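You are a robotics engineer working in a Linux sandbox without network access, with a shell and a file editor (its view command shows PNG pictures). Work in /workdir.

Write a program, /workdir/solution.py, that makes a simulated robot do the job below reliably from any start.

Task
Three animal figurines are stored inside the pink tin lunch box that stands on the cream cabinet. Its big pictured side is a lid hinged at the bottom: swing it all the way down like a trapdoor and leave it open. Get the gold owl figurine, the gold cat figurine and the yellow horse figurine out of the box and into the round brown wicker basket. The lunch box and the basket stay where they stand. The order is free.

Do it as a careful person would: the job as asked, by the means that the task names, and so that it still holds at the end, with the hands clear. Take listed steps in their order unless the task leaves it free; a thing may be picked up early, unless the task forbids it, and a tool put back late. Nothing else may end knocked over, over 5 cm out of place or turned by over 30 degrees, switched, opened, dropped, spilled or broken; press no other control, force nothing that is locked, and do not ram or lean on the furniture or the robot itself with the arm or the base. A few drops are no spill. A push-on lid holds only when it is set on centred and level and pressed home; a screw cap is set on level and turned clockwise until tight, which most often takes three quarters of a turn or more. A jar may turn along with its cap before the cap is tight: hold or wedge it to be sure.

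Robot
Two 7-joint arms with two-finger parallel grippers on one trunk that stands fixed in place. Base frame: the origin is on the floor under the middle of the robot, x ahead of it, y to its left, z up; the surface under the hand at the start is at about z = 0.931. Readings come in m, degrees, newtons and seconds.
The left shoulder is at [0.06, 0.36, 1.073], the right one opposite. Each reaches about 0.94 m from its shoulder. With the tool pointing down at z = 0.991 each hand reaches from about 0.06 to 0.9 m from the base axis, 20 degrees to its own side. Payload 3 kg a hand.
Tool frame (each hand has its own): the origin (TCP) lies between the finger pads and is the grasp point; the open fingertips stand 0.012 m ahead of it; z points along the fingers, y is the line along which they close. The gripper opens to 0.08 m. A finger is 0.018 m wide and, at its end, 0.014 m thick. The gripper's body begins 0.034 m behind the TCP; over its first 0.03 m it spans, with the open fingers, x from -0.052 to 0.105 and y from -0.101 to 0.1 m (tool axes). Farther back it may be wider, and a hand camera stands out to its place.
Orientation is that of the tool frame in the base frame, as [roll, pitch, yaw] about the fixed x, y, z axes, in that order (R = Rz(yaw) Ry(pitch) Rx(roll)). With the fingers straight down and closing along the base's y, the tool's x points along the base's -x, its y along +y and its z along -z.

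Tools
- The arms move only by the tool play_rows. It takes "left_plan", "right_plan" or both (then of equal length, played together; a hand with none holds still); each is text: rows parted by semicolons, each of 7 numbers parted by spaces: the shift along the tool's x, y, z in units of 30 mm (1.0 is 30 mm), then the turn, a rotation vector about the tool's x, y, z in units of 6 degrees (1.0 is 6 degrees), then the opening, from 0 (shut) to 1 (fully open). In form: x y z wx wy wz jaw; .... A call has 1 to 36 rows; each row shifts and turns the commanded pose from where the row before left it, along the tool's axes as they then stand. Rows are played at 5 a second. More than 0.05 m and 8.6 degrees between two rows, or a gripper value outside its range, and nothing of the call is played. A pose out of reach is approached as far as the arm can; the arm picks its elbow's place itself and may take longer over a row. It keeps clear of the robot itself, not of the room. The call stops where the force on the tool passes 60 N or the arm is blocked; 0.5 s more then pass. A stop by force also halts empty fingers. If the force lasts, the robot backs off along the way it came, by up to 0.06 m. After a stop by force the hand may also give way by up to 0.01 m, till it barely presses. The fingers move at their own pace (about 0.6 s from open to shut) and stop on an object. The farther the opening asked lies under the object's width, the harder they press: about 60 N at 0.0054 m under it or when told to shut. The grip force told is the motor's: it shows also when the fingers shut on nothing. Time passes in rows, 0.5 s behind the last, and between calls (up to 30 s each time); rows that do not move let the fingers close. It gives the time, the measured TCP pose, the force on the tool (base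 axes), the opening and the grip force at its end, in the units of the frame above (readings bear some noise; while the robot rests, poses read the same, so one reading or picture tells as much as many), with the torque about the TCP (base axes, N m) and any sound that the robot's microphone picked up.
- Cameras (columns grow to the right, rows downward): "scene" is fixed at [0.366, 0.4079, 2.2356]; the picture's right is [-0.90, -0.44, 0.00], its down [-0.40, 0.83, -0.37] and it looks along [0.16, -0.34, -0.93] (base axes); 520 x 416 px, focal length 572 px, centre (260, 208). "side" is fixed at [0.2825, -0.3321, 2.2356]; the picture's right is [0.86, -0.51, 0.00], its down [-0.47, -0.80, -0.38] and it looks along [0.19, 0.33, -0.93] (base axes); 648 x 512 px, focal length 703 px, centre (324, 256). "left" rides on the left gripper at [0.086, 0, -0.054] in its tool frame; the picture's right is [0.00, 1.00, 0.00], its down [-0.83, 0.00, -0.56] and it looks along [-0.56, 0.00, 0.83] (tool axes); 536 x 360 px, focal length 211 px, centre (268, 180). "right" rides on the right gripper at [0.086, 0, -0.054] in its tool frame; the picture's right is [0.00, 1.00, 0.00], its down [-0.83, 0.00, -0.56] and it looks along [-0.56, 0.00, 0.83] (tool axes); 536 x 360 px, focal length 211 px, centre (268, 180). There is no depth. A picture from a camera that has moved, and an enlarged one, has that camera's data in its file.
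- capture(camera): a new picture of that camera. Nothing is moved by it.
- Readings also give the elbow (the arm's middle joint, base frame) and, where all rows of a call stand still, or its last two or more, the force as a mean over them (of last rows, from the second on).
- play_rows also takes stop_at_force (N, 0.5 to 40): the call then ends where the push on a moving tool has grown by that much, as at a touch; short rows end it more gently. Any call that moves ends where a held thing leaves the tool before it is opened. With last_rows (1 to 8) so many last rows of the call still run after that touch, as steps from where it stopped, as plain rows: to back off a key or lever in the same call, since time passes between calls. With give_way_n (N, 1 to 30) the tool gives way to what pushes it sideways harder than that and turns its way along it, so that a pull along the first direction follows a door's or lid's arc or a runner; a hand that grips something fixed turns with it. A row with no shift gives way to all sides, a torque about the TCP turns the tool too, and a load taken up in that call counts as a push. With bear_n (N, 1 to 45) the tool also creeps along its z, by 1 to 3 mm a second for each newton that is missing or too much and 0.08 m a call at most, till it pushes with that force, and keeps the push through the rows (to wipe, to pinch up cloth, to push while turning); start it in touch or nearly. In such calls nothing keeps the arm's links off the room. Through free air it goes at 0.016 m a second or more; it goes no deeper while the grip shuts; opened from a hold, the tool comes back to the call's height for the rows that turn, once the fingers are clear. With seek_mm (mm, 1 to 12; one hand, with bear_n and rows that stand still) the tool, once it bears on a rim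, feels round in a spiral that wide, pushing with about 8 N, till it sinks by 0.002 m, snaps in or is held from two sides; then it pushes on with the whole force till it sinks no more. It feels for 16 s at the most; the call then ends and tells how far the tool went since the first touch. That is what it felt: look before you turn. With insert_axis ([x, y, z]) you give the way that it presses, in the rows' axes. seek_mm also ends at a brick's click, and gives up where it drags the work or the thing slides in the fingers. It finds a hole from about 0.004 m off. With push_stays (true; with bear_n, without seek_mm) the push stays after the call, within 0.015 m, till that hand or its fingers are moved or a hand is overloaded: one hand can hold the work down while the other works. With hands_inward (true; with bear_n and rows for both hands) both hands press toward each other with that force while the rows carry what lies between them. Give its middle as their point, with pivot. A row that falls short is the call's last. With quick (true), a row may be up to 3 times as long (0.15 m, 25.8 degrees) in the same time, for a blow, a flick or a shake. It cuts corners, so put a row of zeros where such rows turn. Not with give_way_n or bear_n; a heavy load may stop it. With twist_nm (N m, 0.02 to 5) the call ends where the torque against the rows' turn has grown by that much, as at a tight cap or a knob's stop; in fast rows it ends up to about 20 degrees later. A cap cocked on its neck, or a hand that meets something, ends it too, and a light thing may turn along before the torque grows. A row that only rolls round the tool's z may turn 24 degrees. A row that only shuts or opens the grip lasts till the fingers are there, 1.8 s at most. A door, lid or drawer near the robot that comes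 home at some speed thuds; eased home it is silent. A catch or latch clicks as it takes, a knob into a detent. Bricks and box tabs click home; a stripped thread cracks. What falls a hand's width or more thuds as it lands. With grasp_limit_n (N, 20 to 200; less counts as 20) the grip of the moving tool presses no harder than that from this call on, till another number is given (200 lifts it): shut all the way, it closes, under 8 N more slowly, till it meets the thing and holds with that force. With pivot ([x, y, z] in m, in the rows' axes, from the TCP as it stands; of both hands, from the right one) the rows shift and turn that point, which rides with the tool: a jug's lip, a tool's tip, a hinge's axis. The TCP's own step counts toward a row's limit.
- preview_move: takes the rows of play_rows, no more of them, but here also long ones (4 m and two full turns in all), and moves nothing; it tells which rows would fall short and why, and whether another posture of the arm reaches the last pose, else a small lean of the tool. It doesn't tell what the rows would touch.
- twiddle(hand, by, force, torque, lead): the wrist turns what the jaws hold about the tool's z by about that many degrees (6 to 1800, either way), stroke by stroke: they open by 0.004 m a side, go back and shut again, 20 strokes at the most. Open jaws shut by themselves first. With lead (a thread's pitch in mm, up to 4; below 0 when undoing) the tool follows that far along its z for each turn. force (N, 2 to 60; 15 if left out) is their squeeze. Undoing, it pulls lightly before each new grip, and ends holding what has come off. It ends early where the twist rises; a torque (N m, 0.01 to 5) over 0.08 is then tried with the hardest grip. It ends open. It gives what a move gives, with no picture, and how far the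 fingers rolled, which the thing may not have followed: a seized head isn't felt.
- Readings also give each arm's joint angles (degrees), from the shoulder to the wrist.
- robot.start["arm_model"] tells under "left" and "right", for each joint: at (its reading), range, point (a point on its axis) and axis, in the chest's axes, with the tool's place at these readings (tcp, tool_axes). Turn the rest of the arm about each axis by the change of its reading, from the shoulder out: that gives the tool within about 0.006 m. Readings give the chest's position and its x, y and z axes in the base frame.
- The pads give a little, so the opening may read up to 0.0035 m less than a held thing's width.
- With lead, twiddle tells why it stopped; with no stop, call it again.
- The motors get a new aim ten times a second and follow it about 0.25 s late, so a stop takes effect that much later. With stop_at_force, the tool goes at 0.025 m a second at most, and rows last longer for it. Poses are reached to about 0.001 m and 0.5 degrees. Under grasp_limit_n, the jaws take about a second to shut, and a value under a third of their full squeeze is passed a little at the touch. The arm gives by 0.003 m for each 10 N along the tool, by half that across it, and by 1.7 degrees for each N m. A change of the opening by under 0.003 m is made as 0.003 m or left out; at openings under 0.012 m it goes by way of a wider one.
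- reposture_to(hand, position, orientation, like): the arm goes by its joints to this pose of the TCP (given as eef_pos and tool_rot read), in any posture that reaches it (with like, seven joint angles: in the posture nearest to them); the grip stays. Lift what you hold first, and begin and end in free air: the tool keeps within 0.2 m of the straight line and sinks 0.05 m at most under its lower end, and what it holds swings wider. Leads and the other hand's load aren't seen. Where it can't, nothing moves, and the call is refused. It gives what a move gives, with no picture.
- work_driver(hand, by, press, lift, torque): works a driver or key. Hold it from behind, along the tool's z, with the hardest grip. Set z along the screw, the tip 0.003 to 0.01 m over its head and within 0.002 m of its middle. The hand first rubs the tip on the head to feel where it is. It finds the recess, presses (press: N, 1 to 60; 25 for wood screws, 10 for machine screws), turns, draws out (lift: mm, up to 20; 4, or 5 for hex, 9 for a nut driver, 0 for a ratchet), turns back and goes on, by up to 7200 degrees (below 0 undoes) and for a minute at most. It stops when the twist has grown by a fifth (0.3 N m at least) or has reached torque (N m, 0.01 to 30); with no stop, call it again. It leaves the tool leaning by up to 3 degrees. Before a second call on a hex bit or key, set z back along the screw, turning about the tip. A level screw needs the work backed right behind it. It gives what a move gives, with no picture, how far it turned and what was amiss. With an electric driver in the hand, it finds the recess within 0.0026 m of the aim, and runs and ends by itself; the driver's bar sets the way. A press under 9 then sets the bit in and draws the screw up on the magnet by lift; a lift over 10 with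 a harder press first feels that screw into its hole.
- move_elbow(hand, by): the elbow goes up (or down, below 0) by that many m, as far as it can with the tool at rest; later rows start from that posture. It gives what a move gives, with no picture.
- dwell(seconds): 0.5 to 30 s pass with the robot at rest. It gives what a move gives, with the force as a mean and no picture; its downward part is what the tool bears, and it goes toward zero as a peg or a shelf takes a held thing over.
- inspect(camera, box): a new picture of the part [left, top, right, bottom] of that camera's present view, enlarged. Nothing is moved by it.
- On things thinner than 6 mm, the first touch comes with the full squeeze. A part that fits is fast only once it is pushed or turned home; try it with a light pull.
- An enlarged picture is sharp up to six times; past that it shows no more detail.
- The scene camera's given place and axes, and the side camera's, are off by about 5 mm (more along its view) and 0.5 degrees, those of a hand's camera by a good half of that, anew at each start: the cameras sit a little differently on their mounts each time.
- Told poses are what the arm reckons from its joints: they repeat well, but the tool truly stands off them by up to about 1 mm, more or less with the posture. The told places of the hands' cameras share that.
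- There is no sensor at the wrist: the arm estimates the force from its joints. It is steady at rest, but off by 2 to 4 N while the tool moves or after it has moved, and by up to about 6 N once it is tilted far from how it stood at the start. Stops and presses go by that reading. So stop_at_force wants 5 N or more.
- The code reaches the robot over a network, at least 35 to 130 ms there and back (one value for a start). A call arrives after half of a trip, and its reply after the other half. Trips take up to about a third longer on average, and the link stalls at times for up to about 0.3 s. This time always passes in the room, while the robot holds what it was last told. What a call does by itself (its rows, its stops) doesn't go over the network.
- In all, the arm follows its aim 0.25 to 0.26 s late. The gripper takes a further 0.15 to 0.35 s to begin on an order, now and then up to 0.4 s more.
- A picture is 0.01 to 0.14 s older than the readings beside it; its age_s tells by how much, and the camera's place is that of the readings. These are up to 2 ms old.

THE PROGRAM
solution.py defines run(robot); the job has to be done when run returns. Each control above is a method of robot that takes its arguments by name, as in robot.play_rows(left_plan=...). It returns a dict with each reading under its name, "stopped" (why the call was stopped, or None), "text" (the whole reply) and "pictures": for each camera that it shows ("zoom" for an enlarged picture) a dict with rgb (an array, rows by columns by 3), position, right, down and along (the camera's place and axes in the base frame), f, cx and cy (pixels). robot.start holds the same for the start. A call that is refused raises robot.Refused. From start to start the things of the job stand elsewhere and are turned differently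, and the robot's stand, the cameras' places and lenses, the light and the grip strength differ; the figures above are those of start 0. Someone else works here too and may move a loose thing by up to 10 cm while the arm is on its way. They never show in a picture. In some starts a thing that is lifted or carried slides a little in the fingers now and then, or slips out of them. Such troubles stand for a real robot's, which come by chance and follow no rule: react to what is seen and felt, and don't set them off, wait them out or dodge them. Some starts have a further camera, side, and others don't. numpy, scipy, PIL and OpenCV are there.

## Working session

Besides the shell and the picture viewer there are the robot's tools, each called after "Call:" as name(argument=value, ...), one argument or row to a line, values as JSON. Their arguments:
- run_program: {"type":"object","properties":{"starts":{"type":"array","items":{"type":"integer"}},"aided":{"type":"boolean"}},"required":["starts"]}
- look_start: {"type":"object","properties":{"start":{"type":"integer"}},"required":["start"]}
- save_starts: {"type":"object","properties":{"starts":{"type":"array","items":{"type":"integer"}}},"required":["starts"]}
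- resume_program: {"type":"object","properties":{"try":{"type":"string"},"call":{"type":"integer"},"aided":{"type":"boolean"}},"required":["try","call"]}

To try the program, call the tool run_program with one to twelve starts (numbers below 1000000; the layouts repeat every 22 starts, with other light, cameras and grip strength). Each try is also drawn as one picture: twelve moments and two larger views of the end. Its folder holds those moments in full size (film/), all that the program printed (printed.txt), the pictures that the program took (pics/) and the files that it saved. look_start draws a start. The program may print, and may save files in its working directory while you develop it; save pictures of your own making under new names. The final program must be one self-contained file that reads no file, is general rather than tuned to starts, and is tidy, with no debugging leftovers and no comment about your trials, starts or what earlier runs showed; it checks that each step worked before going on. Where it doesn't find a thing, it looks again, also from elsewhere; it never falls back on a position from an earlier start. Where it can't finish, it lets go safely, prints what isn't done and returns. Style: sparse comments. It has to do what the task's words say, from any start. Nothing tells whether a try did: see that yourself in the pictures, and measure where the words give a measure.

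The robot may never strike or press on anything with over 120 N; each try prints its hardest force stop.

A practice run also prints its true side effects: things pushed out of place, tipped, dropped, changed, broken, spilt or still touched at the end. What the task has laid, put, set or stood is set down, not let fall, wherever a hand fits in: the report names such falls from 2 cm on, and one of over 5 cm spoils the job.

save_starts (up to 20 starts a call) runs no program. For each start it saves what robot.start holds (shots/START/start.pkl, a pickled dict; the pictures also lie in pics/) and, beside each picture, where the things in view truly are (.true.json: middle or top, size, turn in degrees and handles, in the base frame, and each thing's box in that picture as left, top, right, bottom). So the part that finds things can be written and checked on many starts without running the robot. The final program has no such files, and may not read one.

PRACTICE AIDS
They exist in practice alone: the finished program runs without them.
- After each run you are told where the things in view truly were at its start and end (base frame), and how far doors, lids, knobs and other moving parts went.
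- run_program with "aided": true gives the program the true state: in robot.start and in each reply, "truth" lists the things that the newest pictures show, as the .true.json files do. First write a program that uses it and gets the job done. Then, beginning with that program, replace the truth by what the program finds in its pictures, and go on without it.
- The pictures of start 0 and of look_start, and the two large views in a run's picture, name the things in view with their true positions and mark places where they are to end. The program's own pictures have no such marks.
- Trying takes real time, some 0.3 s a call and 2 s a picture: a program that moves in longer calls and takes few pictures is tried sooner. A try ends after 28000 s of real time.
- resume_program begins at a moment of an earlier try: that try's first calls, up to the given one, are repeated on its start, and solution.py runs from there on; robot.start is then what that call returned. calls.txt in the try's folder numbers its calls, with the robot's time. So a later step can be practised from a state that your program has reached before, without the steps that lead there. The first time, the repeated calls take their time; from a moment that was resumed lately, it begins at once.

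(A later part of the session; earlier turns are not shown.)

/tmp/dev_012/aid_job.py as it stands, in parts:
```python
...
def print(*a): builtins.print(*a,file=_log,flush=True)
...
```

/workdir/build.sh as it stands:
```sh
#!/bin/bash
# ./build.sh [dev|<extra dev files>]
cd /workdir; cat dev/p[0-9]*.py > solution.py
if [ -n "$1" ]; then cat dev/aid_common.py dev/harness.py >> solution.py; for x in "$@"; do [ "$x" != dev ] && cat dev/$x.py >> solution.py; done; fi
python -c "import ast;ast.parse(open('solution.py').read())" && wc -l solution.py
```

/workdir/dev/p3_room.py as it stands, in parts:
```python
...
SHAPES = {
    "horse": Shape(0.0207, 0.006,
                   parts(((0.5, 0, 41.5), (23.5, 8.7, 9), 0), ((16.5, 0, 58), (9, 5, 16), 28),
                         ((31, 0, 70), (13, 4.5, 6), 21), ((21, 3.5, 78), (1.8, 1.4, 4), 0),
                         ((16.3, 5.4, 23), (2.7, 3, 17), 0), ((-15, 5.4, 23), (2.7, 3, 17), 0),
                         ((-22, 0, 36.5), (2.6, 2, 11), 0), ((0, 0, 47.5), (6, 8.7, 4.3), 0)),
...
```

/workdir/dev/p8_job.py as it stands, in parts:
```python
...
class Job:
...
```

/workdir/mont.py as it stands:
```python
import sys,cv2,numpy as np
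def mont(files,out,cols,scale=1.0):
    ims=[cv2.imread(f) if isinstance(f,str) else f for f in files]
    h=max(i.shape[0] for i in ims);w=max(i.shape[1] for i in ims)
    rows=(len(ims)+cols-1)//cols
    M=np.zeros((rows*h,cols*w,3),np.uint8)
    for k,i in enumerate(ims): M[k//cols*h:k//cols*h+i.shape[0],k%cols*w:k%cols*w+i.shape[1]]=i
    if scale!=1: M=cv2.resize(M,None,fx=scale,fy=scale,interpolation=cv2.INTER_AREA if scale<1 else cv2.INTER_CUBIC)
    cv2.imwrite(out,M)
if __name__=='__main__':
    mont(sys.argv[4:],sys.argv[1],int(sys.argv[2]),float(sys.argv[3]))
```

```bash
cd /workdir && cat runs/050_start324/printed.txt; ls runs/050_start324 runs/050_start324/film; awk '{printf "%s:%s:%s ", $1,$2,substr($4,1,4); if (NF>4) printf "[%s] ", $0}' runs/050_start324/calls.txt
```

```text
runs/050_start324:
calls.txt
film
film.png
pics
printed.txt
solution.py

runs/050_start324/film:
00_0s.png
01_24s.png
02_52s.png
03_69s.png
04_89s.png
05_147s.png
06_173s.png
07_217s.png
08_255s.png
09_303s.png
10_376s.png
11_433s.png
1:1.5:dwel 2:1.6:insp 3:1.8:insp 4:2.0:insp 5:2.1:insp 6:8.1:repo 7:9.9:repo 8:11.0:repo 9:11.9:repo 10:14.3:repo 11:16.6:repo 12:17.8:dwel 13:18.0:insp 14:18.1:insp 15:18.3:insp 16:18.4:insp 17:24.4:repo 18:26.8:repo 19:27.9:repo 20:29.0:repo 21:31.6:repo 22:32.9:dwel 23:33.2:insp 24:33.4:insp 25:33.5:insp 26:33.7:insp 27:38.9:repo 28:40.0:repo 29:41.0:repo 30:43.8:repo 31:45.1:dwel 32:45.2:insp 33:45.4:insp 34:45.5:insp 35:45.7:insp 36:52.4:repo 37:53.5:repo 38:55.6:repo 39:57.8:repo 40:59.0:dwel 41:59.2:insp 42:59.4:insp 43:59.6:insp 44:59.7:insp 45:64.3:repo 46:66.5:repo 47:67.9:repo 48:69.4:repo 49:70.7:dwel 50:70.8:insp 51:71.0:insp 52:72.7:repo 53:74.4:repo 54:75.7:dwel 55:75.8:insp 56:76.0:insp 57:81.1:repo 58:82.5:repo 59:83.5:repo 60:84.7:dwel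 61:84.9:insp 62:85.4:insp 63:85.6:insp 64:88.6:play 65:90.0:play 66:92.1:play 67:100.1:play 68:101.1:play 69:103.6:play 70:105.2:play 71:106.8:repo 72:108.4:repo 73:109.6:dwel 74:109.8:insp 75:109.9:insp 76:111.7:repo 77:113.5:repo 78:115.3:repo 79:116.5:dwel 80:116.7:insp 81:116.8:insp 82:117.2:insp 83:117.3:insp 84:146.7:repo 85:148.2:repo 86:149.9:repo 87:152.3:repo 88:153.1:play 89:154.4:dwel 90:154.5:insp 91:154.7:insp 92:154.9:insp 93:157.8:insp 94:157.9:insp 95:159.7:insp 96:161.8:play 97:163.1:play 98:165.5:play 99:167.1:play 100:168.0:play 101:169.0:play 102:171.0:play 103:172.8:play 104:175.6:play 105:177.0:play 106:179.1:play 107:180.9:play 108:181.1:insp 109:181.3:insp 110:184.8:repo 111:186.4:repo 112:188.1:repo 113:190.0:repo 114:192.1:repo 115:194.8:repo 116:196.4:play 117:197.6:dwel 118:197.8:insp 119:198.4:insp 120:200.3:play 121:201.6:play 122:203.8:play 123:205.5:play 124:207.5:play 125:210.0:play 126:212.2:play 127:214.2:play 128:215.5:dwel 129:215.6:insp 130:216.6:play 131:221.8:play 132:223.8:play 133:225.4:play 134:227.5:play 135:229.3:play 136:229.4:insp 137:229.6:insp 138:229.8:insp 139:231.8:insp 140:235.5:repo 141:237.2:repo 142:239.1:repo 143:240.1:repo 144:240.9:play 145:242.2:dwel 146:242.3:insp 147:242.6:insp 148:244.4:play 149:245.8:play 150:248.2:play 151:249.9:play 152:250.7:play 153:251.8:play 154:253.6:play 155:255.2:play 156:258.2:play 157:260.1:play 158:262.1:play 159:263.7:play 160:263.9:insp 161:264.1:insp 162:268.7:repo 163:271.1:repo 164:272.9:repo 165:275.3:repo 166:277.4:repo 167:278.2:play 168:279.4:dwel 169:279.6:insp 170:279.8:insp 171:282.3:play 172:283.6:play 173:285.8:play 174:287.5:play 175:289.5:play 176:292.1:play 177:293.9:play 178:295.8:play 179:297.0:dwel 180:297.1:insp 181:298.1:play 182:303.3:play 183:305.4:play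 184:306.9:play 185:308.9:play 186:310.8:play 187:310.9:insp 188:311.2:insp 189:311.3:insp 190:313.5:insp 191:315.6:repo 192:317.3:repo 193:318.6:dwel 194:318.7:insp 195:318.9:insp 196:320.3:repo 197:321.8:repo 198:322.7:repo 199:324.0:dwel 200:324.1:insp 201:324.3:insp 202:333.7:repo 203:335.1:repo 204:336.4:repo 205:337.2:play 206:338.4:dwel 207:338.6:insp 208:339.6:insp 209:339.7:insp 210:340.1:insp 211:341.9:play 212:343.3:play 213:345.6:play 214:347.2:play 215:348.0:play 216:349.1:play 217:350.9:play 218:352.8:play 219:355.6:play 220:357.3:play 221:359.3:play 222:361.2:play 223:361.3:insp 224:361.6:insp 225:368.4:repo 226:370.3:repo 227:372.0:repo 228:373.4:repo 229:376.2:repo 230:378.3:repo 231:380.1:play 232:381.3:dwel 233:381.5:insp 234:381.7:insp 235:381.9:insp 236:383.6:insp 237:385.4:play 238:386.6:play 239:388.8:play 240:391.0:play 241:393.0:play 242:395.4:play 243:397.3:play 244:399.1:play 245:400.3:dwel 246:400.5:insp 247:401.5:play 248:406.8:play 249:408.8:play 250:410.2:play 251:412.2:play 252:414.0:play 253:414.2:insp 254:414.5:insp 255:416.3:repo 256:417.9:repo 257:419.5:repo 258:420.7:dwel 259:420.8:insp 260:421.0:insp 261:422.8:repo 262:423.9:repo 263:425.1:dwel 264:425.2:insp 265:425.4:insp 266:425.6:insp 267:425.7:insp 268:431.2:repo 269:433.0:repo 
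```

View /workdir/runs/050_start324/film.png

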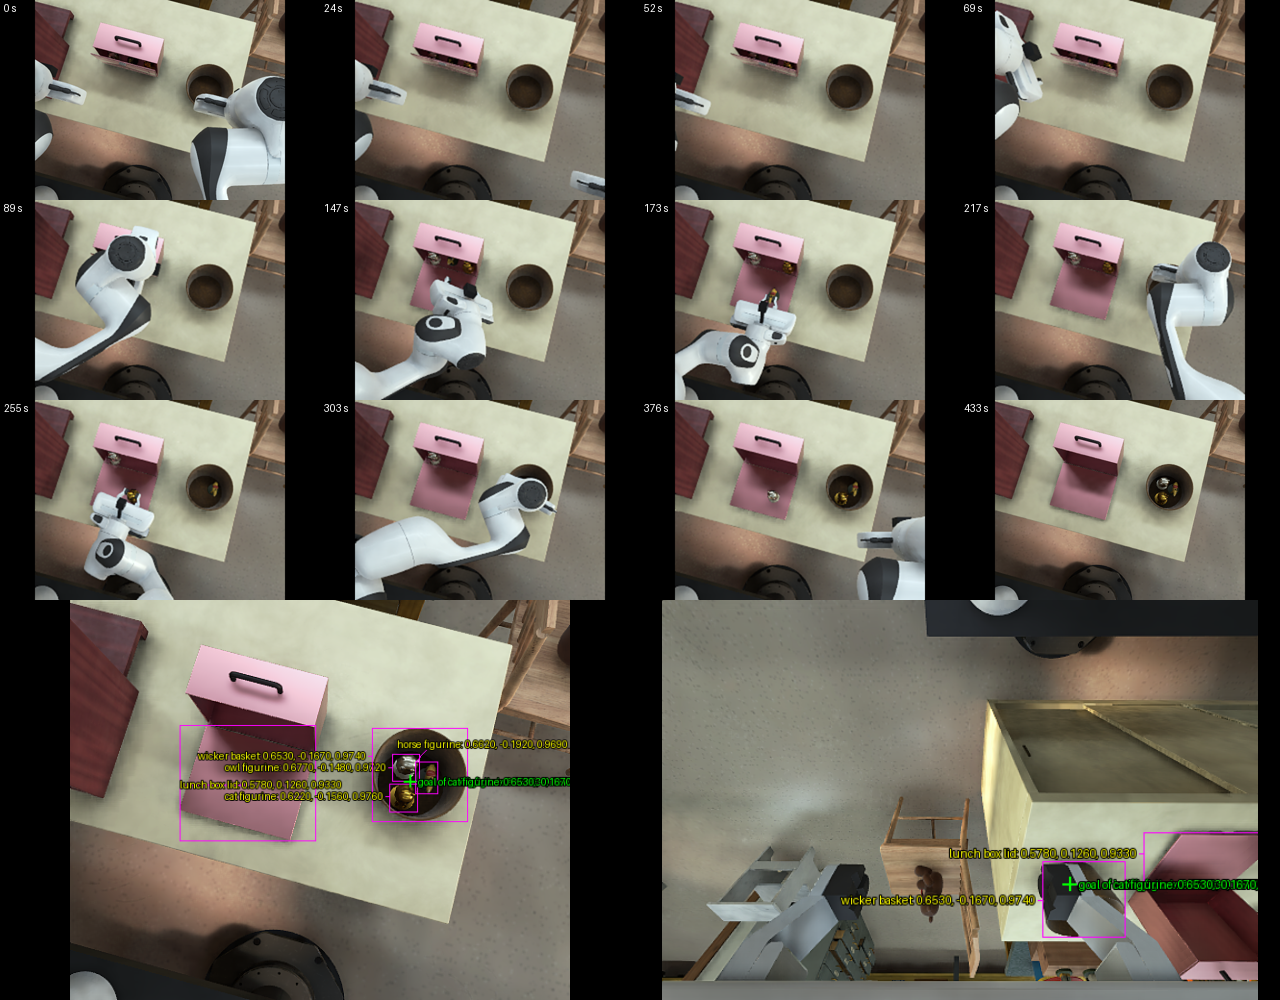

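```bash
cd /workdir && cat > dev/x_early.py <<'EOF'

def _stop(s,name): raise SystemExit
def _adv(s,name): s.setbacks.update(dict.fromkeys(SHAPES,99))
Job.advance=_adv
EOF
./build.sh x_early; sed -n 60,150p dev/p7_watch.py; grep -n 'def find_shelf' -A48 dev/p6_sight.py
```

```text
2252 solution.py
        fit = best_fit(prior, [view], self.room, MEDIUM, 40, 0.9)
        self.trusted[CAMERAS[view.index]] = fit.share > 0.7 or fit.count <= 25
        if fit.share > 0.6 and fit.count > 25:
            self.offsets = fit.offsets
        view.frame = view.corrected(self.offsets[view.index])

    def take_box(self, fits, views, least):
        fit = max((fit for fit in fits if fit.thing.angle > 2.5), key=MERIT, default=None)
        if not fit or fit.share < least:
            raise Astray("the lunch box wasn't found")
        for view in views:
            view.frame = view.corrected(fit.offsets[view.index])
        self.room.move_box(fit.thing)
        return fit

    def find_box(self, views):
        bare = Room(self.room.table, shelf=self.room.shelf)
        rough = max((best_fit(Fit(guess, spread(0.02, 0.02, 0.007, 8, 0.01, 0.01)), views, bare, WIDE, 8)
                     for guess in (guess_box(views, self.room), self.room.box) if guess), key=MERIT).thing
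        self.take_box([fit_edges(self.with_cameras(replace(rough, angle=angle), 0.03, 0.03, 0.01, 8, 0.03, 2),
                                 views, bare, NARROW) for angle in LID_ANGLES], views, 0.4)

    def measure_box(self, close, views, least):
        box, fits = self.room.box, []
        for angle in sorted(LID_ANGLES, key=lambda angle: abs(angle - box.angle)):
            prior = self.with_cameras(replace(box, angle=angle), 0.015, 0.015, 0.007, 3, 0.02, 2)
            fits.append(best_fit(prior, close, self.room, MEDIUM, 10, 0.82))
            if fits[-1].share > 0.82 and fits[-1].thing.angle > 2.5:
                break
        self.offsets = self.take_box(fits, views, least).offsets

    def find_basket(self, views, least=0.45):
        fits = []
        for guess in guess_baskets(views, self.room):
            prior = Fit(guess, spread(0.02, 0.02, 0.003, 0.004))
            fits.append(best_fit(prior, views, self.room, (0.02, 0.012, 0.006, 0.004), 8, 0.75))
            if fits[-1].merit > 0.6:
                break
        fit = max(fits, key=MERIT)
        if fit.merit < least:
            raise Astray("the basket wasn't found")
        self.room.move_basket(fit.thing)

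    def find_furniture(self, views):
        steep = [view for view in views if CAMERAS[view.index] in HANDS or view.frame[2, 2] < -0.75]
        frame = shifted(self.room.box.frame, -Box.HINGE * UP)
        self.room.shelf, self.room.top, self.room.edges = find_shelf(steep, frame), frame, find_top(steep, frame)

    def survey(self):
        """Finds box, basket and furniture from afar, then measures the box from close by."""
        room, first_time = self.room, not (self.missing or self.room.figures)
        self.rig.settle()
        far = [self.look(camera) for camera in self.lenses]
        if first_time:
            room.box, room.table = None, ROUGH_TOP
        self.find_box(far)
        if first_time:
            self.find_furniture(far)
        self.find_basket(far, 0.25)
        wide, close = self.two_views(room.box.point(-0.03, 0, 0.1), 0.17, 50)
        try:
            self.measure_box(close, far + wide, 0.78)
        except Astray:
            self.find_box(wide)
            self.measure_box(close, far + wide, 0.65)
        for view in far:
            if CAMERAS[view.index] not in HANDS:
                self.align(view)
        self.find_basket(far + wide)
        if first_time:
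            self.find_furniture(far)
            self.missing = {name: Figure(name, pose(room.box.point(0.03, 0, 0))) for name in SHAPES}

    def two_views(self, target, radius, elevation):
        """Wide and enlarged views of the target from two sides."""
        hand, postures = plan_views(self.rig, self.room, self.mount, target, radius, elevation)
        wide, close = [], []
        for posture in postures:
            self.rig.bring(self.room, hand, posture)
            self.rig.settle()
            wide.append(self.look(hand))
            close.append(self.look(hand, target, radius))
        return wide, close

    def far_views(self):
        return [self.look(camera) for camera, trusted in self.trusted.items() if trusted]

    def track(self, thing, middle, play, views):
        """Fits a thing anew, with the fixed cameras' help if the views leave doubt. Returns the fit and the views."""
        fit = refit(thing, play, [view for view in views if norm(view.eye - middle) < 0.4], self.room)
        if fit.merit < 0.55:
242:def find_shelf(views, frame):
243-    """The near corner of the dark shelf beside the box, as a frame that is square with the box's."""
244-    floor = lattice(frame, np.arange(-0.6, 0.2, 0.005), np.arange(0.08, 0.55, 0.005))
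245-    seen = np.array([votes([view], [ramp(view.tones @ (1, -3, 0), -0.6, -1)], floor) for view in views])
246-    dark = np.where(seen.min(0) < 0, seen.min(0), seen.max(0))
247-    stamp = np.zeros((41, 41))
248-    stamp[14:, 14:] = -1 / (27 ** 2 - 21 ** 2)
249-    stamp[20:, 20:] = 1 / 21 ** 2
250-    scores = cv2.filter2D(dark, -1, stamp, borderType=cv2.BORDER_CONSTANT)
251-    spot = next(summits(scores, 1))
252-    return pose(floor[spot], frame[:3, :3]) @ pose((-0.012, -0.006, 0)) if scores[spot] > 1 else None
253-
254-
255-def find_top(views, frame):
256-    """The front, back and right edges of the cabinet's top, in the box's frame."""
257-    steps = np.arange(-0.9, 0.6, 0.005)
258-    floor, profiles = lattice(frame, steps, steps), np.zeros((3, len(steps)))
259-    for view in views:
260-        pixels = view.project(floor)
261-        tones, free = sample(view.tones, pixels), (sample(view.free, pixels) > 0.99) & (steps < 0.2)
262-        cream = free & (norm(tones / (0.5, 0.1, 0.1)) < 1)
263-        for profile, (axis, way) in zip(profiles, ((0, -1), (0, 1), (1, -1))):
264-            step = np.minimum(norm((np.roll(tones, -2 * way, axis) - tones) * (1, 3, 3)), 0.15) ** 2
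265-            inside = cream & np.roll(cream, 4 * way, axis)
266-            profile += (step * inside * np.roll(free, -2 * way, axis)).sum(1 - axis)
267-    beyond = [steps < -0.1, steps > Box.BACK - 0.01, steps < -0.2]
268-    return tuple(steps[np.argmax(profiles * beyond, 1)])
269-
270-
271-def clues(view, name, room, place):
272-    """Per pixel: how much it looks like the figurine, and the direction of the edge there (as a doubled angle)."""
273-    size = view.free.shape[::-1]
274-    per_mm = view.pixels_per_metre(place) / 1000
275-    shrink = min(1.3 / per_mm, 1)
276-    tones = cv2.resize(view.tones, None, fx=shrink, fy=shrink, interpolation=cv2.INTER_AREA)
277-    per_mm *= shrink
278-    down, across = np.gradient(tones * np.float32((1, 1.5, 1.5)), axis=(0, 1))
279-    strength = (across ** 2 + down ** 2).sum(-1)
280-    edges = np.dstack([(across ** 2 - down ** 2).sum(-1), 2 * (across * down).sum(-1)]) / (strength[..., None] + 0.003)
281-    light, red, blue = cv2.split(tones)
282-    yellow = ramp(blue, -0.25, -0.5)
283-    green = np.minimum(ramp(red, 0, -0.1), ramp(light, -0.5, -0.8))
284-    if name == "owl":
285-        busy = np.uint8(np.clip(np.sqrt(strength) * per_mm * 2000, 0, 255))
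286-        look = np.minimum(ramp(cv2.medianBlur(busy, 2 * int(3 + 4 * per_mm) + 1) / 2000, 0.025, 0.06), -yellow)
287-    else:
288-        look = yellow if name == "cat" else np.maximum(yellow, green)
289-    maps = cv2.resize(np.dstack([look, cv2.GaussianBlur(edges, (0, 0), per_mm)]).astype(np.float32), size)
290-    free = view.free.copy()
```

Call:
run_program(
  starts=[324],
)

```text
start 324: the program ran to its end; ended at 137 s after 84 calls; force stops 5, the hardest at 176 N; side effects: none; picture: runs/051_start324/film.png
truly, at the start (base frame, m): lunch box lid middle [0.652, 0.126, 1.015], turned to 7.0 degrees (shut 0.0, open 90.0); owl figurine middle [0.687, 0.19, 0.971], turned -90.0 degrees; wicker basket middle [0.653, -0.167, 0.974], turned 17.0 degrees; horse figurine middle [0.695, 0.125, 0.967], turned -90.0 degrees; cat figurine middle [0.687, 0.06, 0.974], turned -90.0 degrees; paperback book middle [0.564, 0.479, 1.055], turned 0.0 degrees; paperback book middle [0.569, 0.502, 1.055], turned 0.0 degrees; compact disc case middle [0.586, 0.556, 1.288], turned -88.0 degrees; paperback book middle [0.568, 0.525, 1.055], turned 0.0 degrees; lunch box middle [0.707, 0.125, 1.028], turned -90.0 degrees; paperback book middle [0.562, 0.549, 1.055], turned 0.0 degrees; paperback book middle [0.565, 0.574, 1.055], turned 0.0 degrees; paperback book middle [0.564, 0.597, 1.055], turned 0.0 degrees; paperback book middle [0.566, 0.622, 1.055], turned 0.0 degrees; paperback book middle [0.568, 0.645, 1.055], turned 0.0 degrees
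truly, at the end (base frame, m): lunch box lid middle [0.578, 0.126, 0.933], turned to 88.2 degrees (shut 0.0, open 90.0); owl figurine middle [0.687, 0.19, 0.971], turned -90.0 degrees; wicker basket middle [0.653, -0.167, 0.974], turned 17.0 degrees; horse figurine middle [0.695, 0.125, 0.967], turned -90.0 degrees; cat figurine middle [0.688, 0.06, 0.974], turned -90.0 degrees; compact disc case middle [0.586, 0.556, 1.288], turned -88.0 degrees; paperback book middle [0.564, 0.479, 1.055], turned 0.0 degrees; paperback book middle [0.569, 0.502, 1.055], turned 0.0 degrees; paperback book middle [0.568, 0.525, 1.055], turned 0.0 degrees; paperback book middle [0.562, 0.549, 1.055], turned 0.0 degrees; paperback book middle [0.565, 0.574, 1.055], turned 0.0 degrees; paperback book middle [0.564, 0.597, 1.055], turned 0.0 degrees; paperback book middle [0.566, 0.622, 1.055], turned 0.0 degrees; paperback book middle [0.568, 0.645, 1.055], turned 0.0 degrees
truly, parts that move: lunch box lid turns from 0 (shut) to 90 (open) degrees: 7 at the start, 7 to 88.2 on the way, 88.2 at the end
Not done: the horse isn't in the basket (not got to).
Not done: the cat isn't in the basket (not got to).
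Not done: the owl isn't in the basket (not got to).
events: ['#8 survey : stopped (left hand): the force on the tool passed its limit at 84 N (t', '#19 survey : stopped (left hand): the force on the tool passed its limit at 176 N (', '#28 survey : stopped (left hand): the force on the tool passed its limit at 77 N (t', '#37 survey : stopped (left hand): the force on the tool passed its limit at 74 N (t'] cpu 44
```

```bash
cd /workdir && grep -v 'best_fit\|pic ' runs/051_start324/log.txt | cut -c1-260 | head -40; python mont.py v/m324.png 2 1 runs/050_start324/pics/00{2,3,4,5}_zoom.png; python -c "
from PIL import Image; print(Image.open('/workdir/v/m324.png').size)"
```

```text
take_box  0.0s 0.41 box [0.6312 0.5394 0.9317] 19.5
find_furniture  0.0s (False, array([-0.11 ,  0.51 , -0.305]))
find_basket  1.5s box [0.6312 0.5394 0.9317] 19.5 basket [1.1911 0.4866 0.9267]
plan_views  0.1s left
     #6 repo r 8.1 [0.4078, -0.3645, 1.2685] F [-1.6, -1.9, -0.6] w 0.08 q [ -4 -36   2 124   0  92  -1] dq 0 gap 0.077 
     #7 repo r 9.7 [0.2553, -0.4305, 1.2309] F [-1.4, -0.4, -1.2] w 0.08 q [-19 -63   0 143   0 100 -19] dq 1 gap 0.077 
     #8 repo l 10.8 [0.4921, 0.2757, 1.2399] F [0.6, -3.1, 0.7] w 0.08 q [  5 -23   5 118   2  82  10] dq 27 gap 0.077 stopped (left hand): the force on the tool passed its limit at 84 N (the re
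survey  TROUBLE stopped (left hand): the force on the tool passed its limit at 84 N (the readings are from after the stop); the commanded pose is now the measured one
     #9 repo l 11.7 [0.4861, 0.2484, 1.2377] F [0.8, 1.6, 1.4] w 0.08 q [  6 -21   7 116   2  85  12] dq 0 gap 0.077 
     #10 repo r 14.0 [0.407, -0.3651, 1.2695] F [-0.1, 0.5, -0.3] w 0.08 q [ -3 -36   2 124   0  93  -1] dq 0 gap 0.077 
     #11 repo r 15.8 [0.5425, -0.2078, 1.2411] F [-2.5, -2.3, -0.2] w 0.08 q [ 11 -10   6 104   1  85  17] dq 1 gap 0.077 
take_box  0.0s 0.42 box [0.6303 0.5389 0.9329] 19.7 basket [1.1911 0.4866 0.9267]
find_furniture  0.0s (False, array([-0.115,  0.505, -0.305]))
find_basket  1.7s box [0.6303 0.5389 0.9329] 19.7 basket [1.0071 0.269  0.9279]
plan_views  0.2s left
     #17 repo r 23.5 [0.4068, -0.3646, 1.2692] F [-0.4, -1.9, -0.5] w 0.08 q [ -4 -36   3 124   0  93  -2] dq 0 gap 0.075 
     #18 repo r 25.1 [0.2549, -0.4307, 1.2307] F [-0.4, -0.5, 0.1] w 0.08 q [-19 -63   0 143   0 100 -19] dq 1 gap 0.075 
     #19 repo l 26.3 [0.4909, 0.276, 1.2394] F [-0.9, -5.6, 1.1] w 0.08 q [  5 -23   5 118   2  82  10] dq 27 gap 0.075 stopped (left hand): the force on the tool passed its limit at 176 N (the r
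survey  TROUBLE stopped (left hand): the force on the tool passed its limit at 176 N (the readings are from after the stop); the commanded pose is now the measured one
     #20 repo l 27.4 [0.4732, 0.2773, 1.241] F [3.4, -8.0, 0.3] w 0.08 q [  6 -25   5 119   1  85   6] dq 8 gap 0.075 stopped (left hand): the force on the tool passed its limit at 73 N (the re
     #21 repo r 30.1 [0.4664, -0.3136, 1.2658] F [-0.6, -1.2, -0.8] w 0.08 q [  2 -26   4 116   1  90   6] dq 0 gap 0.075 
take_box  0.0s 0.45 box [0.5858 0.4852 0.9352] 20.3 basket [1.0071 0.269  0.9279]
find_furniture  0.0s (array([-0.087,  0.074,  0.   ]), array([-0.215,  0.225, -0.34 ]))
find_basket  1.2s box [0.5858 0.4852 0.9352] 20.3 basket [0.5454 0.5138 0.9302]
plan_views  0.1s left
     #27 repo r 37.7 [0.2551, -0.4313, 1.2315] F [-0.2, -2.8, 0.3] w 0.08 q [-19 -63   0 143   0 100 -19] dq 1 gap 0.073 
     #28 repo l 38.7 [0.4727, 0.2774, 1.2408] F [1.6, -10.3, -0.5] w 0.08 q [  6 -26   5 120   1  84   6] dq 14 gap 0.073 stopped (left hand): the force on the tool passed its limit at 77 N (the re
survey  TROUBLE stopped (left hand): the force on the tool passed its limit at 77 N (the readings are from after the stop); the commanded pose is now the measured one
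     #29 repo l 39.6 [0.4595, 0.2787, 1.2445] F [12.3, -33.6, -7.4] w 0.08 q [  3 -26   7 120   1  88   6] dq 1 gap 0.073 
     #30 repo r 42.5 [0.5079, -0.2647, 1.257] F [-3.6, -2.0, 0.4] w 0.08 q [  6 -18   5 110   1  88  11] dq 0 gap 0.073 
take_box  0.0s 0.42 box [0.5733 0.4685 0.9302] 8.1 basket [0.5454 0.5138 0.9302]
find_furniture  0.0s (False, array([-0.9  ,  0.475, -0.23 ]))
find_basket  1.6s box [0.5733 0.4685 0.9302] 8.1 basket [1.0027 0.2281 0.9252]
plan_views  0.2s left
     #36 repo r 51.0 [0.2555, -0.4316, 1.2315] F [-0.1, -1.7, -0.8] w 0.08 q [-19 -63   0 143   0 100 -19] dq 1 gap 0.078 
     #37 repo l 52.1 [0.4575, 0.2803, 1.2439] F [3.6, -8.3, 1.0] w 0.08 q [  4 -27   7 120   0  87   4] dq 28 gap 0.078 stopped (left hand): the force on the tool passed its limit at 74 N (the re
survey  TROUBLE stopped (left hand): the force on the tool passed its limit at 74 N (the readings are from after the stop); the commanded pose is now the measured one
     #38 repo l 53.5 [0.3522, 0.3889, 1.2528] F [-0.6, 0.2, 1.4] w 0.08 q [ -9 -46   2 132   1  94  -7] dq 0 gap 0.078 
     #39 repo r 55.6 [0.3752, -0.3865, 1.2664] F [-1.4, 0.1, -0.4] w 0.08 q [ -8 -42   2 128   0  94  -5] dq 0 gap 0.078 
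take_box  0.0s 0.88 box [0.6598 0.1248 0.9321] 6.7 basket [1.0027 0.2281 0.9252]
(1296, 1024)
```

View /workdir/v/m324.png

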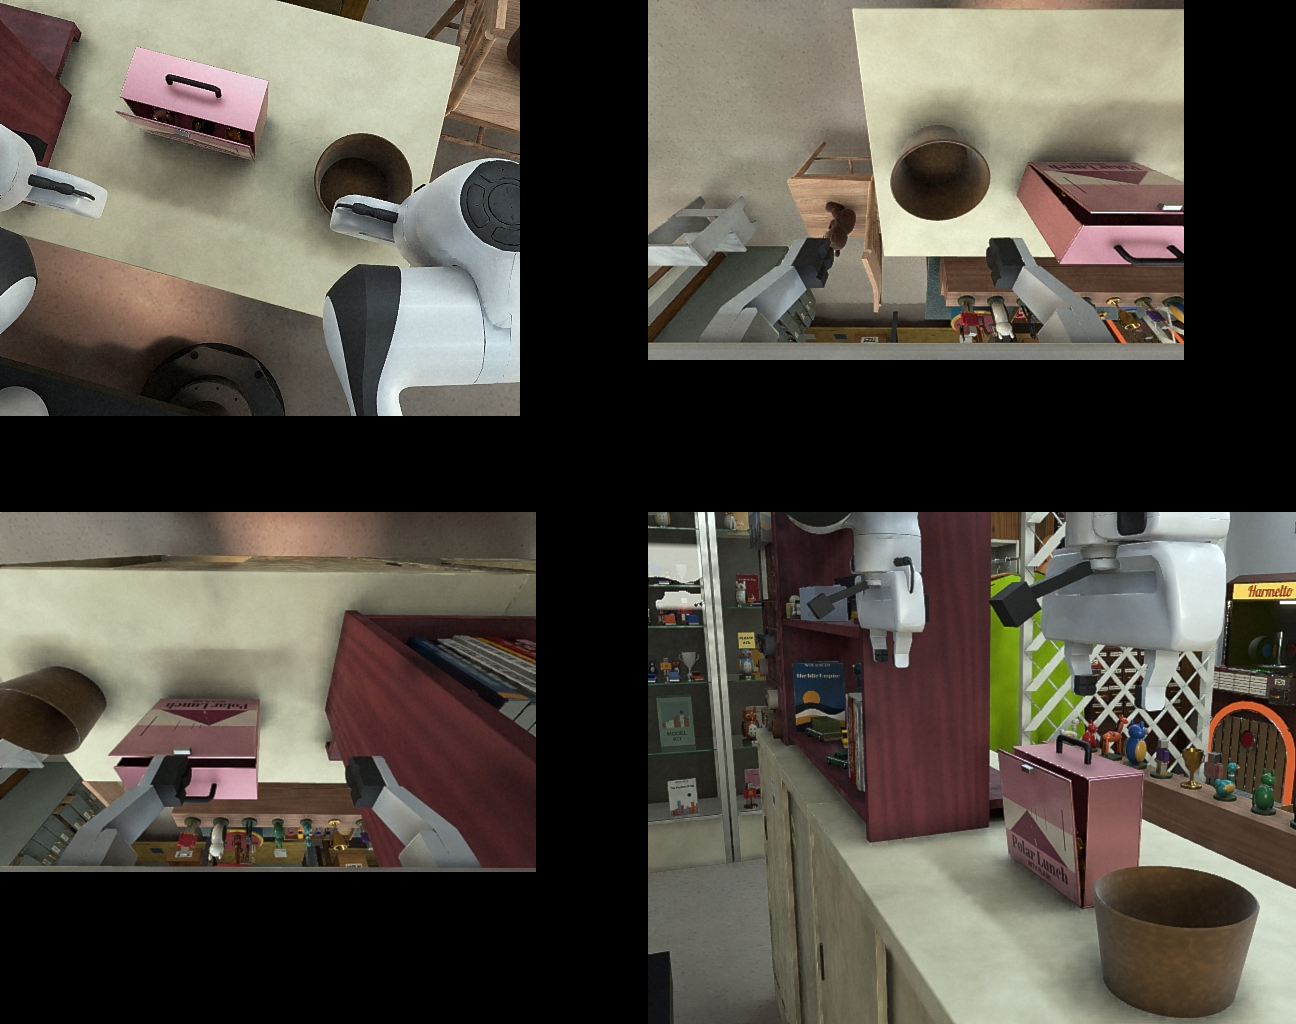

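```bash
cd /workdir && sed -n 1,241p dev/p6_sight.py
```

```text
# ---------------------------------------------------------------- pictures

CAMERAS = ("scene", "side", *HANDS)
MERIT = attrgetter("merit")
WIDE, NARROW = (0.025, 0.018, 0.012, 0.008), (0.008, 0.005, 0.003, 0.002)
MEDIUM = (0.012, *NARROW)
TO_TONES = np.array([[1 / 3, 1 / 3, 1 / 3], [1, -1, 0], [0, -1, 1]], np.float32).T


def ramp(value, no, yes):
    """Runs from -1 at no to 1 at yes."""
    return np.clip(2 * (value - no) / (yes - no) - 1, -1, 1)


def sample(image, pixels):
    spots = np.clip(pixels, -99, 9999).astype(np.float32).reshape(len(pixels), -1, 2)
    return cv2.remap(image, spots, None, cv2.INTER_LINEAR).reshape(pixels.shape[:-1] + image.shape[2:])


def lattice(frame, xs, ys):
    return to_world(frame, np.stack(np.meshgrid(xs, ys, 0.0, indexing="ij"), -1)[:, :, 0])


def camera_frame(picture):
    return aim(picture["position"], np.array(picture["along"]), np.array(picture["right"]))


class View:
    """A picture as tones: the logarithms of brightness, red over green and blue over green."""

    def __init__(self, camera, picture, robot_balls):
        self.index = CAMERAS.index(camera)
        self.told = camera_frame(picture)
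        self.frame = self.told
        self.focal, self.centre = picture["f"], np.array([picture["cx"], picture["cy"]]) - 0.5
        rgb = cv2.GaussianBlur(np.asarray(picture["rgb"], np.float32), (0, 0), 0.8)
        self.glare = (rgb.max(-1) > 250).astype(np.float32)
        self.tones, self.plain = np.log(rgb + 12) @ TO_TONES, (rgb + 12) @ TO_TONES
        away = robot_balls[:, :3] - self.eye
        cover = np.sqrt(excess(norm(away) ** 2, robot_balls[:, 3] ** 2))
        free = (self.rays(4) @ away.T < cover).all(-1)
        self.free = cv2.resize(free.astype(np.float32), rgb.shape[1::-1], interpolation=cv2.INTER_NEAREST)

    @property
    def eye(self):
        return self.frame[:3, 3]

    def corrected(self, offset):
        return self.told @ pose(offset[:3], turn(offset[3:], 1))

    def rays(self, step):
        rows, columns = self.tones.shape[:2]
        pixels = np.stack(np.meshgrid(np.arange(0, columns, step), np.arange(0, rows, step)), -1) + (step - 1) / 2
        flat = (pixels - self.centre) / self.focal
        return unit(np.dstack([flat, np.ones(flat.shape[:2])])) @ self.frame[:3, :3].T

    def project(self, points, frame=None):
        local = to_local(self.frame if frame is None else frame, points)
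        return self.centre + self.focal * local[..., :2] / np.maximum(local[..., 2:], 1e-4)

    def pixels_per_metre(self, points):
        return self.focal / np.maximum(to_local(self.frame, points)[..., 2], 0.02)

    def commonest_tone(self, points):
        """The commonest of the brighter tones at the points; None if few of them are in sight."""
        pixels = self.project(points.reshape(-1, 3))
        tones = sample(self.tones, pixels)[sample(self.free * (1 - self.glare), pixels) > 0.99]
        if len(tones) < 40:
            return None
        tones = tones[tones[:, 0] > np.percentile(tones[:, 0], 95) - 0.4]
        tones = tones[::1 + len(tones) // 400]
        alike = norm((tones[:, None] - tones) / (0.25, 0.03, 0.03)) < 1
        return tones[alike[alike.sum(1).argmax()]].mean(0)

    def find_edges(self, strokes, span):
        """Looks across each stroke for an edge. Gives the normals, the distances in pixels, and which had one."""
        ends = self.project(strokes)
        along = unit(ends[:, 1] - ends[:, 0])
        normals = along[:, ::-1] * (1, -1)
        reach = np.maximum(span * self.pixels_per_metre(strokes[:, 0]), 3)[:, None]
        share = np.linspace(-1, 1, 49)
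        spots = (ends[:, None, :1] + (reach * share)[..., None, None] * normals[:, None, None]
                 + np.linspace(-3, 3, 4)[:, None] * along[:, None, None])
        step = (np.maximum(reach / 24, 1) * normals)[:, None, None]
        ahead, behind = sample(self.plain, spots + step).mean(2), sample(self.plain, spots - step).mean(2)
        contrast = norm((ahead - behind) * (1, 2, 2)) / ahead[..., :1].mean(1).clip(12)
        peaks = (contrast == ndimage.maximum_filter1d(contrast, 3, axis=1)) & (np.abs(share) < 1) & (contrast > 0.05)
        merit = peaks * contrast / (contrast + 0.2) * np.exp(-share ** 2)
        return normals, reach[:, 0] * share[merit.argmax(1)], peaks.any(1)


def visible_strokes(thing, view, room):
    strokes, shown = thing.outline(view.eye)
    pixels = view.project(strokes[:, 0])
    inside = (pixels > 4).all(1) & (pixels < np.array(view.free.shape[::-1]) - 5).all(1)
    shown = np.flatnonzero(shown & inside & (sample(view.free, pixels) > 0.99))
    return shown[room.shows(view.eye, strokes[shown, 0])]


def in_sight(figure, views, room):
    others = room.without(figure.name)
    return all(len(visible_strokes(figure, view, others)) > 0.4 * figure.outline(view.eye)[1].sum() for view in views)


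@dataclass
class Fit:
    """A thing with its covariance. If the cameras' offsets are found with it, they follow it in the covariance."""
    thing: object
    covariance: np.ndarray
    offsets: np.ndarray = None
    share: float = 0.0  # of the visible outline that met an edge
    count: int = 0

    @property
    def merit(self):
        return self.share * self.count / (self.count + 20)


def edge_equations(prior, change, view, room, span):
    """For each visible stroke: how it moves with the unknowns, its distance to an edge, its scale, if it has one."""
    def slopes(places):
        return ((np.array(places) - view.project(strokes[:, 0])) * normals).sum(-1).T / 1e-5

    own = len(change) - (0 if prior.offsets is None else prior.offsets.size)
    slot = slice(own + 6 * view.index, own + 6 * view.index + 6)
    if prior.offsets is not None:
        view.frame = view.corrected(prior.offsets[view.index] + change[slot])
    thing = prior.thing.changed(change[:own])
    shown = visible_strokes(thing, view, room.with_thing(thing))
    jacobian = np.zeros((len(shown), len(change)))
    if not len(shown):
        return jacobian, [], [], np.zeros(0, bool)
    strokes = thing.outline(view.eye)[0][shown]
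    normals, distances, found = view.find_edges(strokes, span)
    jacobian[:, :own] = slopes([view.project(prior.thing.changed(change[:own] + step).outline(view.eye)[0][shown, 0])
                                for step in 1e-5 * np.eye(own)])
    if prior.offsets is not None:
        offset = prior.offsets[view.index] + change[slot]
        jacobian[:, slot] = slopes([view.project(strokes[:, 0], view.corrected(offset + step))
                                    for step in 1e-5 * np.eye(6)])
    return jacobian, distances, view.pixels_per_metre(strokes[:, 0]), found


def fit_edges(prior, views, room, spans, change=None):
    """Draws the outline onto the edges in the views: an iterated Kalman update with a narrowing search."""
    change = np.zeros(len(prior.covariance)) if change is None else change
    for span in spans:
        columns = zip(*(edge_equations(prior, change, view, room, span) for view in views))
        jacobian, distances, scales, found = map(np.concatenate, columns)
        if len(found) < 15:
            return replace(prior, share=0.0, count=0)
        targets = distances + jacobian @ change
        for width in (0.8, 0.5, 0.3, 0.25):
            misses = targets - jacobian @ change
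            weights = found * (1 + (misses / (width * np.maximum(span * scales, 3))) ** 2) ** -2
            weights /= 1 + ((0.001 + 0.1 * span) * scales) ** 2
            information = np.linalg.inv(prior.covariance) + jacobian.T * weights @ jacobian
            change = np.linalg.solve(information, jacobian.T * weights @ targets)
    offsets = None if prior.offsets is None else prior.offsets + change[-prior.offsets.size:].reshape(-1, 6)
    share = (found & (np.abs(misses) < 0.7 + 0.0005 * scales)).mean()
    return Fit(prior.thing.changed(change), np.linalg.inv(information), offsets, share, len(found))


def best_fit(prior, views, room, spans, tries, enough=0.85):
    """Fits from several first guesses, till one is good."""
    draws = np.random.default_rng(3).multivariate_normal(np.zeros(len(prior.covariance)), prior.covariance, tries - 1)
    best = fit_edges(prior, views, room, spans)
    for change in 0.7 * draws:
        if best.share > enough or not best.count:
            break
        best = max(best, fit_edges(prior, views, room, spans, change), key=MERIT)
    return best


def refit(thing, play, views, room):
    """Fits a thing where it was, or near by if that is clearly better."""
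    fit = fit_edges(Fit(thing, play / 100), views, room, NARROW[2:]) if views else Fit(thing, play)
    if fit.count > 25 and fit.share < 0.88:
        moved = best_fit(Fit(thing, play), views, room, NARROW, 8, 0.9)
        if moved.share > fit.share + 0.08 and moved.count > 0.8 * fit.count:
            return moved
    return fit


def spread(*sigmas):
    return np.diag(np.hstack(sigmas) ** 2)


def pink(view):
    light, red, blue = cv2.split(view.tones)
    return np.minimum(ramp(0.5 * red + blue + 0.12 * np.minimum(light, 0), 0.02, 0.1),
                      ramp(light + red, -0.9, -0.5))


def brown(view):
    light, red, blue = cv2.split(view.tones)
    return np.minimum.reduce([ramp(light, -0.45, -0.75), ramp(red, -0.05, 0.08), ramp(red + blue, 0.65, 0.45)])


def votes(views, maps, points):
    """What the views' maps say of the points, summed; a view that doesn't show a point says nothing."""
    return sum(sample(shade * view.free, view.project(points)) for view, shade in zip(views, maps))


def summits(scores, count):
    tops = np.flatnonzero(scores == ndimage.maximum_filter(scores, 7))
    return zip(*np.unravel_index(tops[np.argsort(-scores.flat[tops])[:count]], scores.shape))


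def guess_box(views, room):
    """The place where a block of the box's size, and the lid if it is down, look pink from all sides."""
    def pinkness(yaw, height, layer):
        lid = Box.LID * bool(last and last.angle > 45 and height < 0.02)
        gaps = block_distance(patch @ turn(UP, yaw), (-depth - lid, -Box.HALF, -1), (depth, Box.HALF, 1))
        return cv2.filter2D(layer, -1, 1 + ramp(gaps, 0.005, -0.005))

    floor = lattice(pose(room.table * UP), np.arange(0.2, 1.2, 0.01), np.arange(-0.8, 0.8, 0.01))
    maps, last, depth = [pink(view) for view in views], room.box, (Box.BACK + 0.01) / 2
    layers = [(height, votes(views, maps, floor + height * UP)) for height in (0.01, 0.05, 0.13, 0.17)]
    patch = lattice(np.eye(4), *[np.arange(-25, 26) * 0.01] * 2)
    yaws = [yaw for yaw in range(-70, 71, 5) if not last or heading(yaw) @ last.frame[:3, 0] > 0.85]
    scores = np.array([sum(pinkness(yaw, *layer) for layer in layers) for yaw in yaws])
    if last:
        scores[:, norm(floor - last.point(depth, 0, 0)) > 0.16] = scores.min()
    k, i, j = next(summits(scores, 1))
    frame = pose(floor[i, j] + Box.HINGE * UP - depth * heading(yaws[k]), turn(UP, yaws[k]))
    return replace(last, frame=frame) if last else Box(frame, 1.0, 8)


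def guess_baskets(views, room):
    """Places on the top where a tub of the basket's size looks brown from all sides, and what is round it doesn't."""
    floor = lattice(pose(room.table * UP), np.arange(0.1, 1.2, 0.01), np.arange(-0.9, 0.9, 0.01))
    maps = [brown(view) for view in views]
    column = sum(votes(views, maps, floor + height * UP) for height in (0.04, 0.07, 0.095))
    radius = norm(lattice(np.eye(4), *[np.arange(-12, 13) * 0.01] * 2))
    inner, outer = radius < 0.075, (radius > 0.085) & (radius < 0.125)
    scores = cv2.filter2D(column, -1, inner / inner.sum() - 0.8 * outer / outer.sum())
    scores[(room.inland(floor) < 0) | (room.shelf_distance(floor) < 0.04) | (room.box.distance(floor) < 0.04)] = -99
    return [Basket(floor[i, j], 0.081, 0.097) for i, j in summits(scores, 3)]
```

```bash
cd /workdir && grep -l 'survey\|find_box' dev/t*.py; cat dev/util.py | cut -c1-220; ls shots | wc -l; du -sh shots runs; df -h . | tail -1; ls runs/*/data.pkl | wc -l
```

```text
dev/t29.py
dev/t31.py
dev/t9.py
import json,glob,pickle,sys,os
sys.path.insert(0,'/workdir')
import numpy as np,cv2
from mont import mont
np.set_printoptions(precision=4, suppress=True, linewidth=200)
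for f in sorted(glob.glob('/workdir/%s/p[0-9]*.py'%os.environ.get('SRC','dev'))): exec(compile(open(f).read(),f,'exec'))
exec(open('/workdir/dev/aid_common.py').read())
def load_truth(s):
    T={};B=[]
    for k in (s%22,s%22+22):
        for f in glob.glob(f'/workdir/shots/{k}/pics/*.true.json'):
            for t in json.load(open(f))['things']:
                T[t['name']]=t
    return T
def load_start(s): return pickle.load(open(f'/workdir/shots/{s}/start.pkl','rb'))
def load_pic(f):
    f=f.replace('.png','').replace('.json','')
    c={k:np.array(v) if isinstance(v,list) else v for k,v in json.load(open(f+'.json')).items()}
    c['rgb']=cv2.imread(f+'.png')[...,::-1].copy(); return c
def proj(c,P):
    d=np.asarray(P)-c['position']; z=d@c['along']
    return np.stack([c['cx']+c['f']*(d@c['right'])/z,c['cy']+c['f']*(d@c['down'])/z],-1)-0.5
SPH=unit(np.random.default_rng(0).normal(size=(400,3)))
def draw_fig(im,c,fig,k=1,col=(0,255,0)):
    sh=fig.shape
    ring=heading(np.arange(0,360,15.))*sh.foot_radius
    for P in [np.vstack([ring,ring+sh.foot_height*UP])]+[m+(SPH*s)@turn(EY,p).T for m,s,p in sh.parts]:
        u=(proj(c,to_world(fig.frame,P*fig.scale))+0.5)*k-0.5
        cv2.polylines(im,[cv2.convexHull((u*16).astype(np.int32))],True,col,1,cv2.LINE_AA,4)
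def load_data(run):
    D=pickle.load(open(glob.glob(f'/workdir/runs/{run}*/data.pkl')[0] if not os.path.exists(run) else run,'rb'))
    for d in D: d['pic']['rgb']=cv2.imdecode(d['pic']['rgb'],1); d['pic']['camera']=d['cam']
    return D
class FakeRobot:
    Refused=ValueError
    def __init__(s,start): s.start=start
_RIG=[]
def rig_at(start):
    if not _RIG: _RIG.append(Rig(FakeRobot(load_start(0))))
    _RIG[0].state=dict(start); return _RIG[0]
def rig_of(d):
    st={}
    for h in HANDS:
        st[h+'_eef_pos']=d['tools'][h][:3,3]; st[h+'_tool_rot']=Rotation.from_matrix(d['tools'][h][:3,:3]).as_euler('xyz',degrees=True); st[h+'_joint angles']=d['q'][h]; st[h+'_gripper_width']=d['w'][h]
    return rig_at(st)
def overlay(rgb,view,things,room,k=1):
    im=cv2.resize((rgb*(0.55+0.45*view.free[...,None])).astype(np.uint8),None,fx=k,fy=k,interpolation=cv2.INTER_CUBIC)
    for t in things:
        s=t.outline(view.eye)[0][visible_strokes(t,view,room.with_thing(t)),0]
        for u in (view.project(s)+0.5)*k-0.5: cv2.circle(im,tuple((u*16).astype(int)),16,(0,255,255),-1,cv2.LINE_AA,4)
    return im
def box_err(b,t): return np.r_[to_local(t.frame,b.frame[:3,3])*1000,twist(t.frame,b.frame)[2],(b.scale-t.scale)*100,b.angle-t.angle].round(1)
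import re
CAM=[0.004,0.004,0.008,0.35,0.35,0.35]*2+[0.002,0.002,0.004,0.2,0.2,0.2]*2
RUNS=['006_start3']+[f'007_start{s}' for s in (44,49,51,52,56,62,63)]
def calibrated(run):
    "data with d['view'] white-balanced and calibrated against the true box"
    D=load_data(run); white={}
    for d in D:
        v=d['view']=View(d['cam'],d['pic'],rig_of(d).balls_before(d['cam']))
        if d['cam'] not in white: white[d['cam']]=v.commonest_tone(lattice(pose(0.93*UP),np.arange(0.4,0.85,0.015),np.arange(-0.4,0.3,0.015)))
        v.tones-=white[d['cam']]
    f=f'/tmp/cal_{run}.npy'
    if not os.path.exists(f):
        off=np.zeros((4,6)); cov=np.diag(np.r_[0.0007,0.0007,0.0007,0.5,0.003,0.3,CAM]**2)
        for pat in ('start|shut|gap','opened|inside|out_readyfull_horse','in_readyfull_horse','out_readyfull_cat','in_readyfull_cat','out_readyfull_owl'):
            X=[d for d in D if re.match(pat,d['label'])]
            if not X: continue
            room=true_room(X[-1]['truth']); c=np.diag(np.r_[0.0007,0.0007,0.0007,0.5,0.003,0.3,CAM]**2); c[6:,6:]=cov[6:,6:]
            r=fit_edges(Fit(room.box,c,off),[d['view'] for d in X],room,(0.006,0.005,0.003,0.002,0.002)); cov,off=r.covariance,r.offsets
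        np.save(f,off)
    off=np.load(f)
    for d in D: d['view'].frame=d['view'].corrected(off[d['view'].index])
    return D
60
244M	shots
13G	runs
/dev/vda        252G   15G   67G  19% /
172
```

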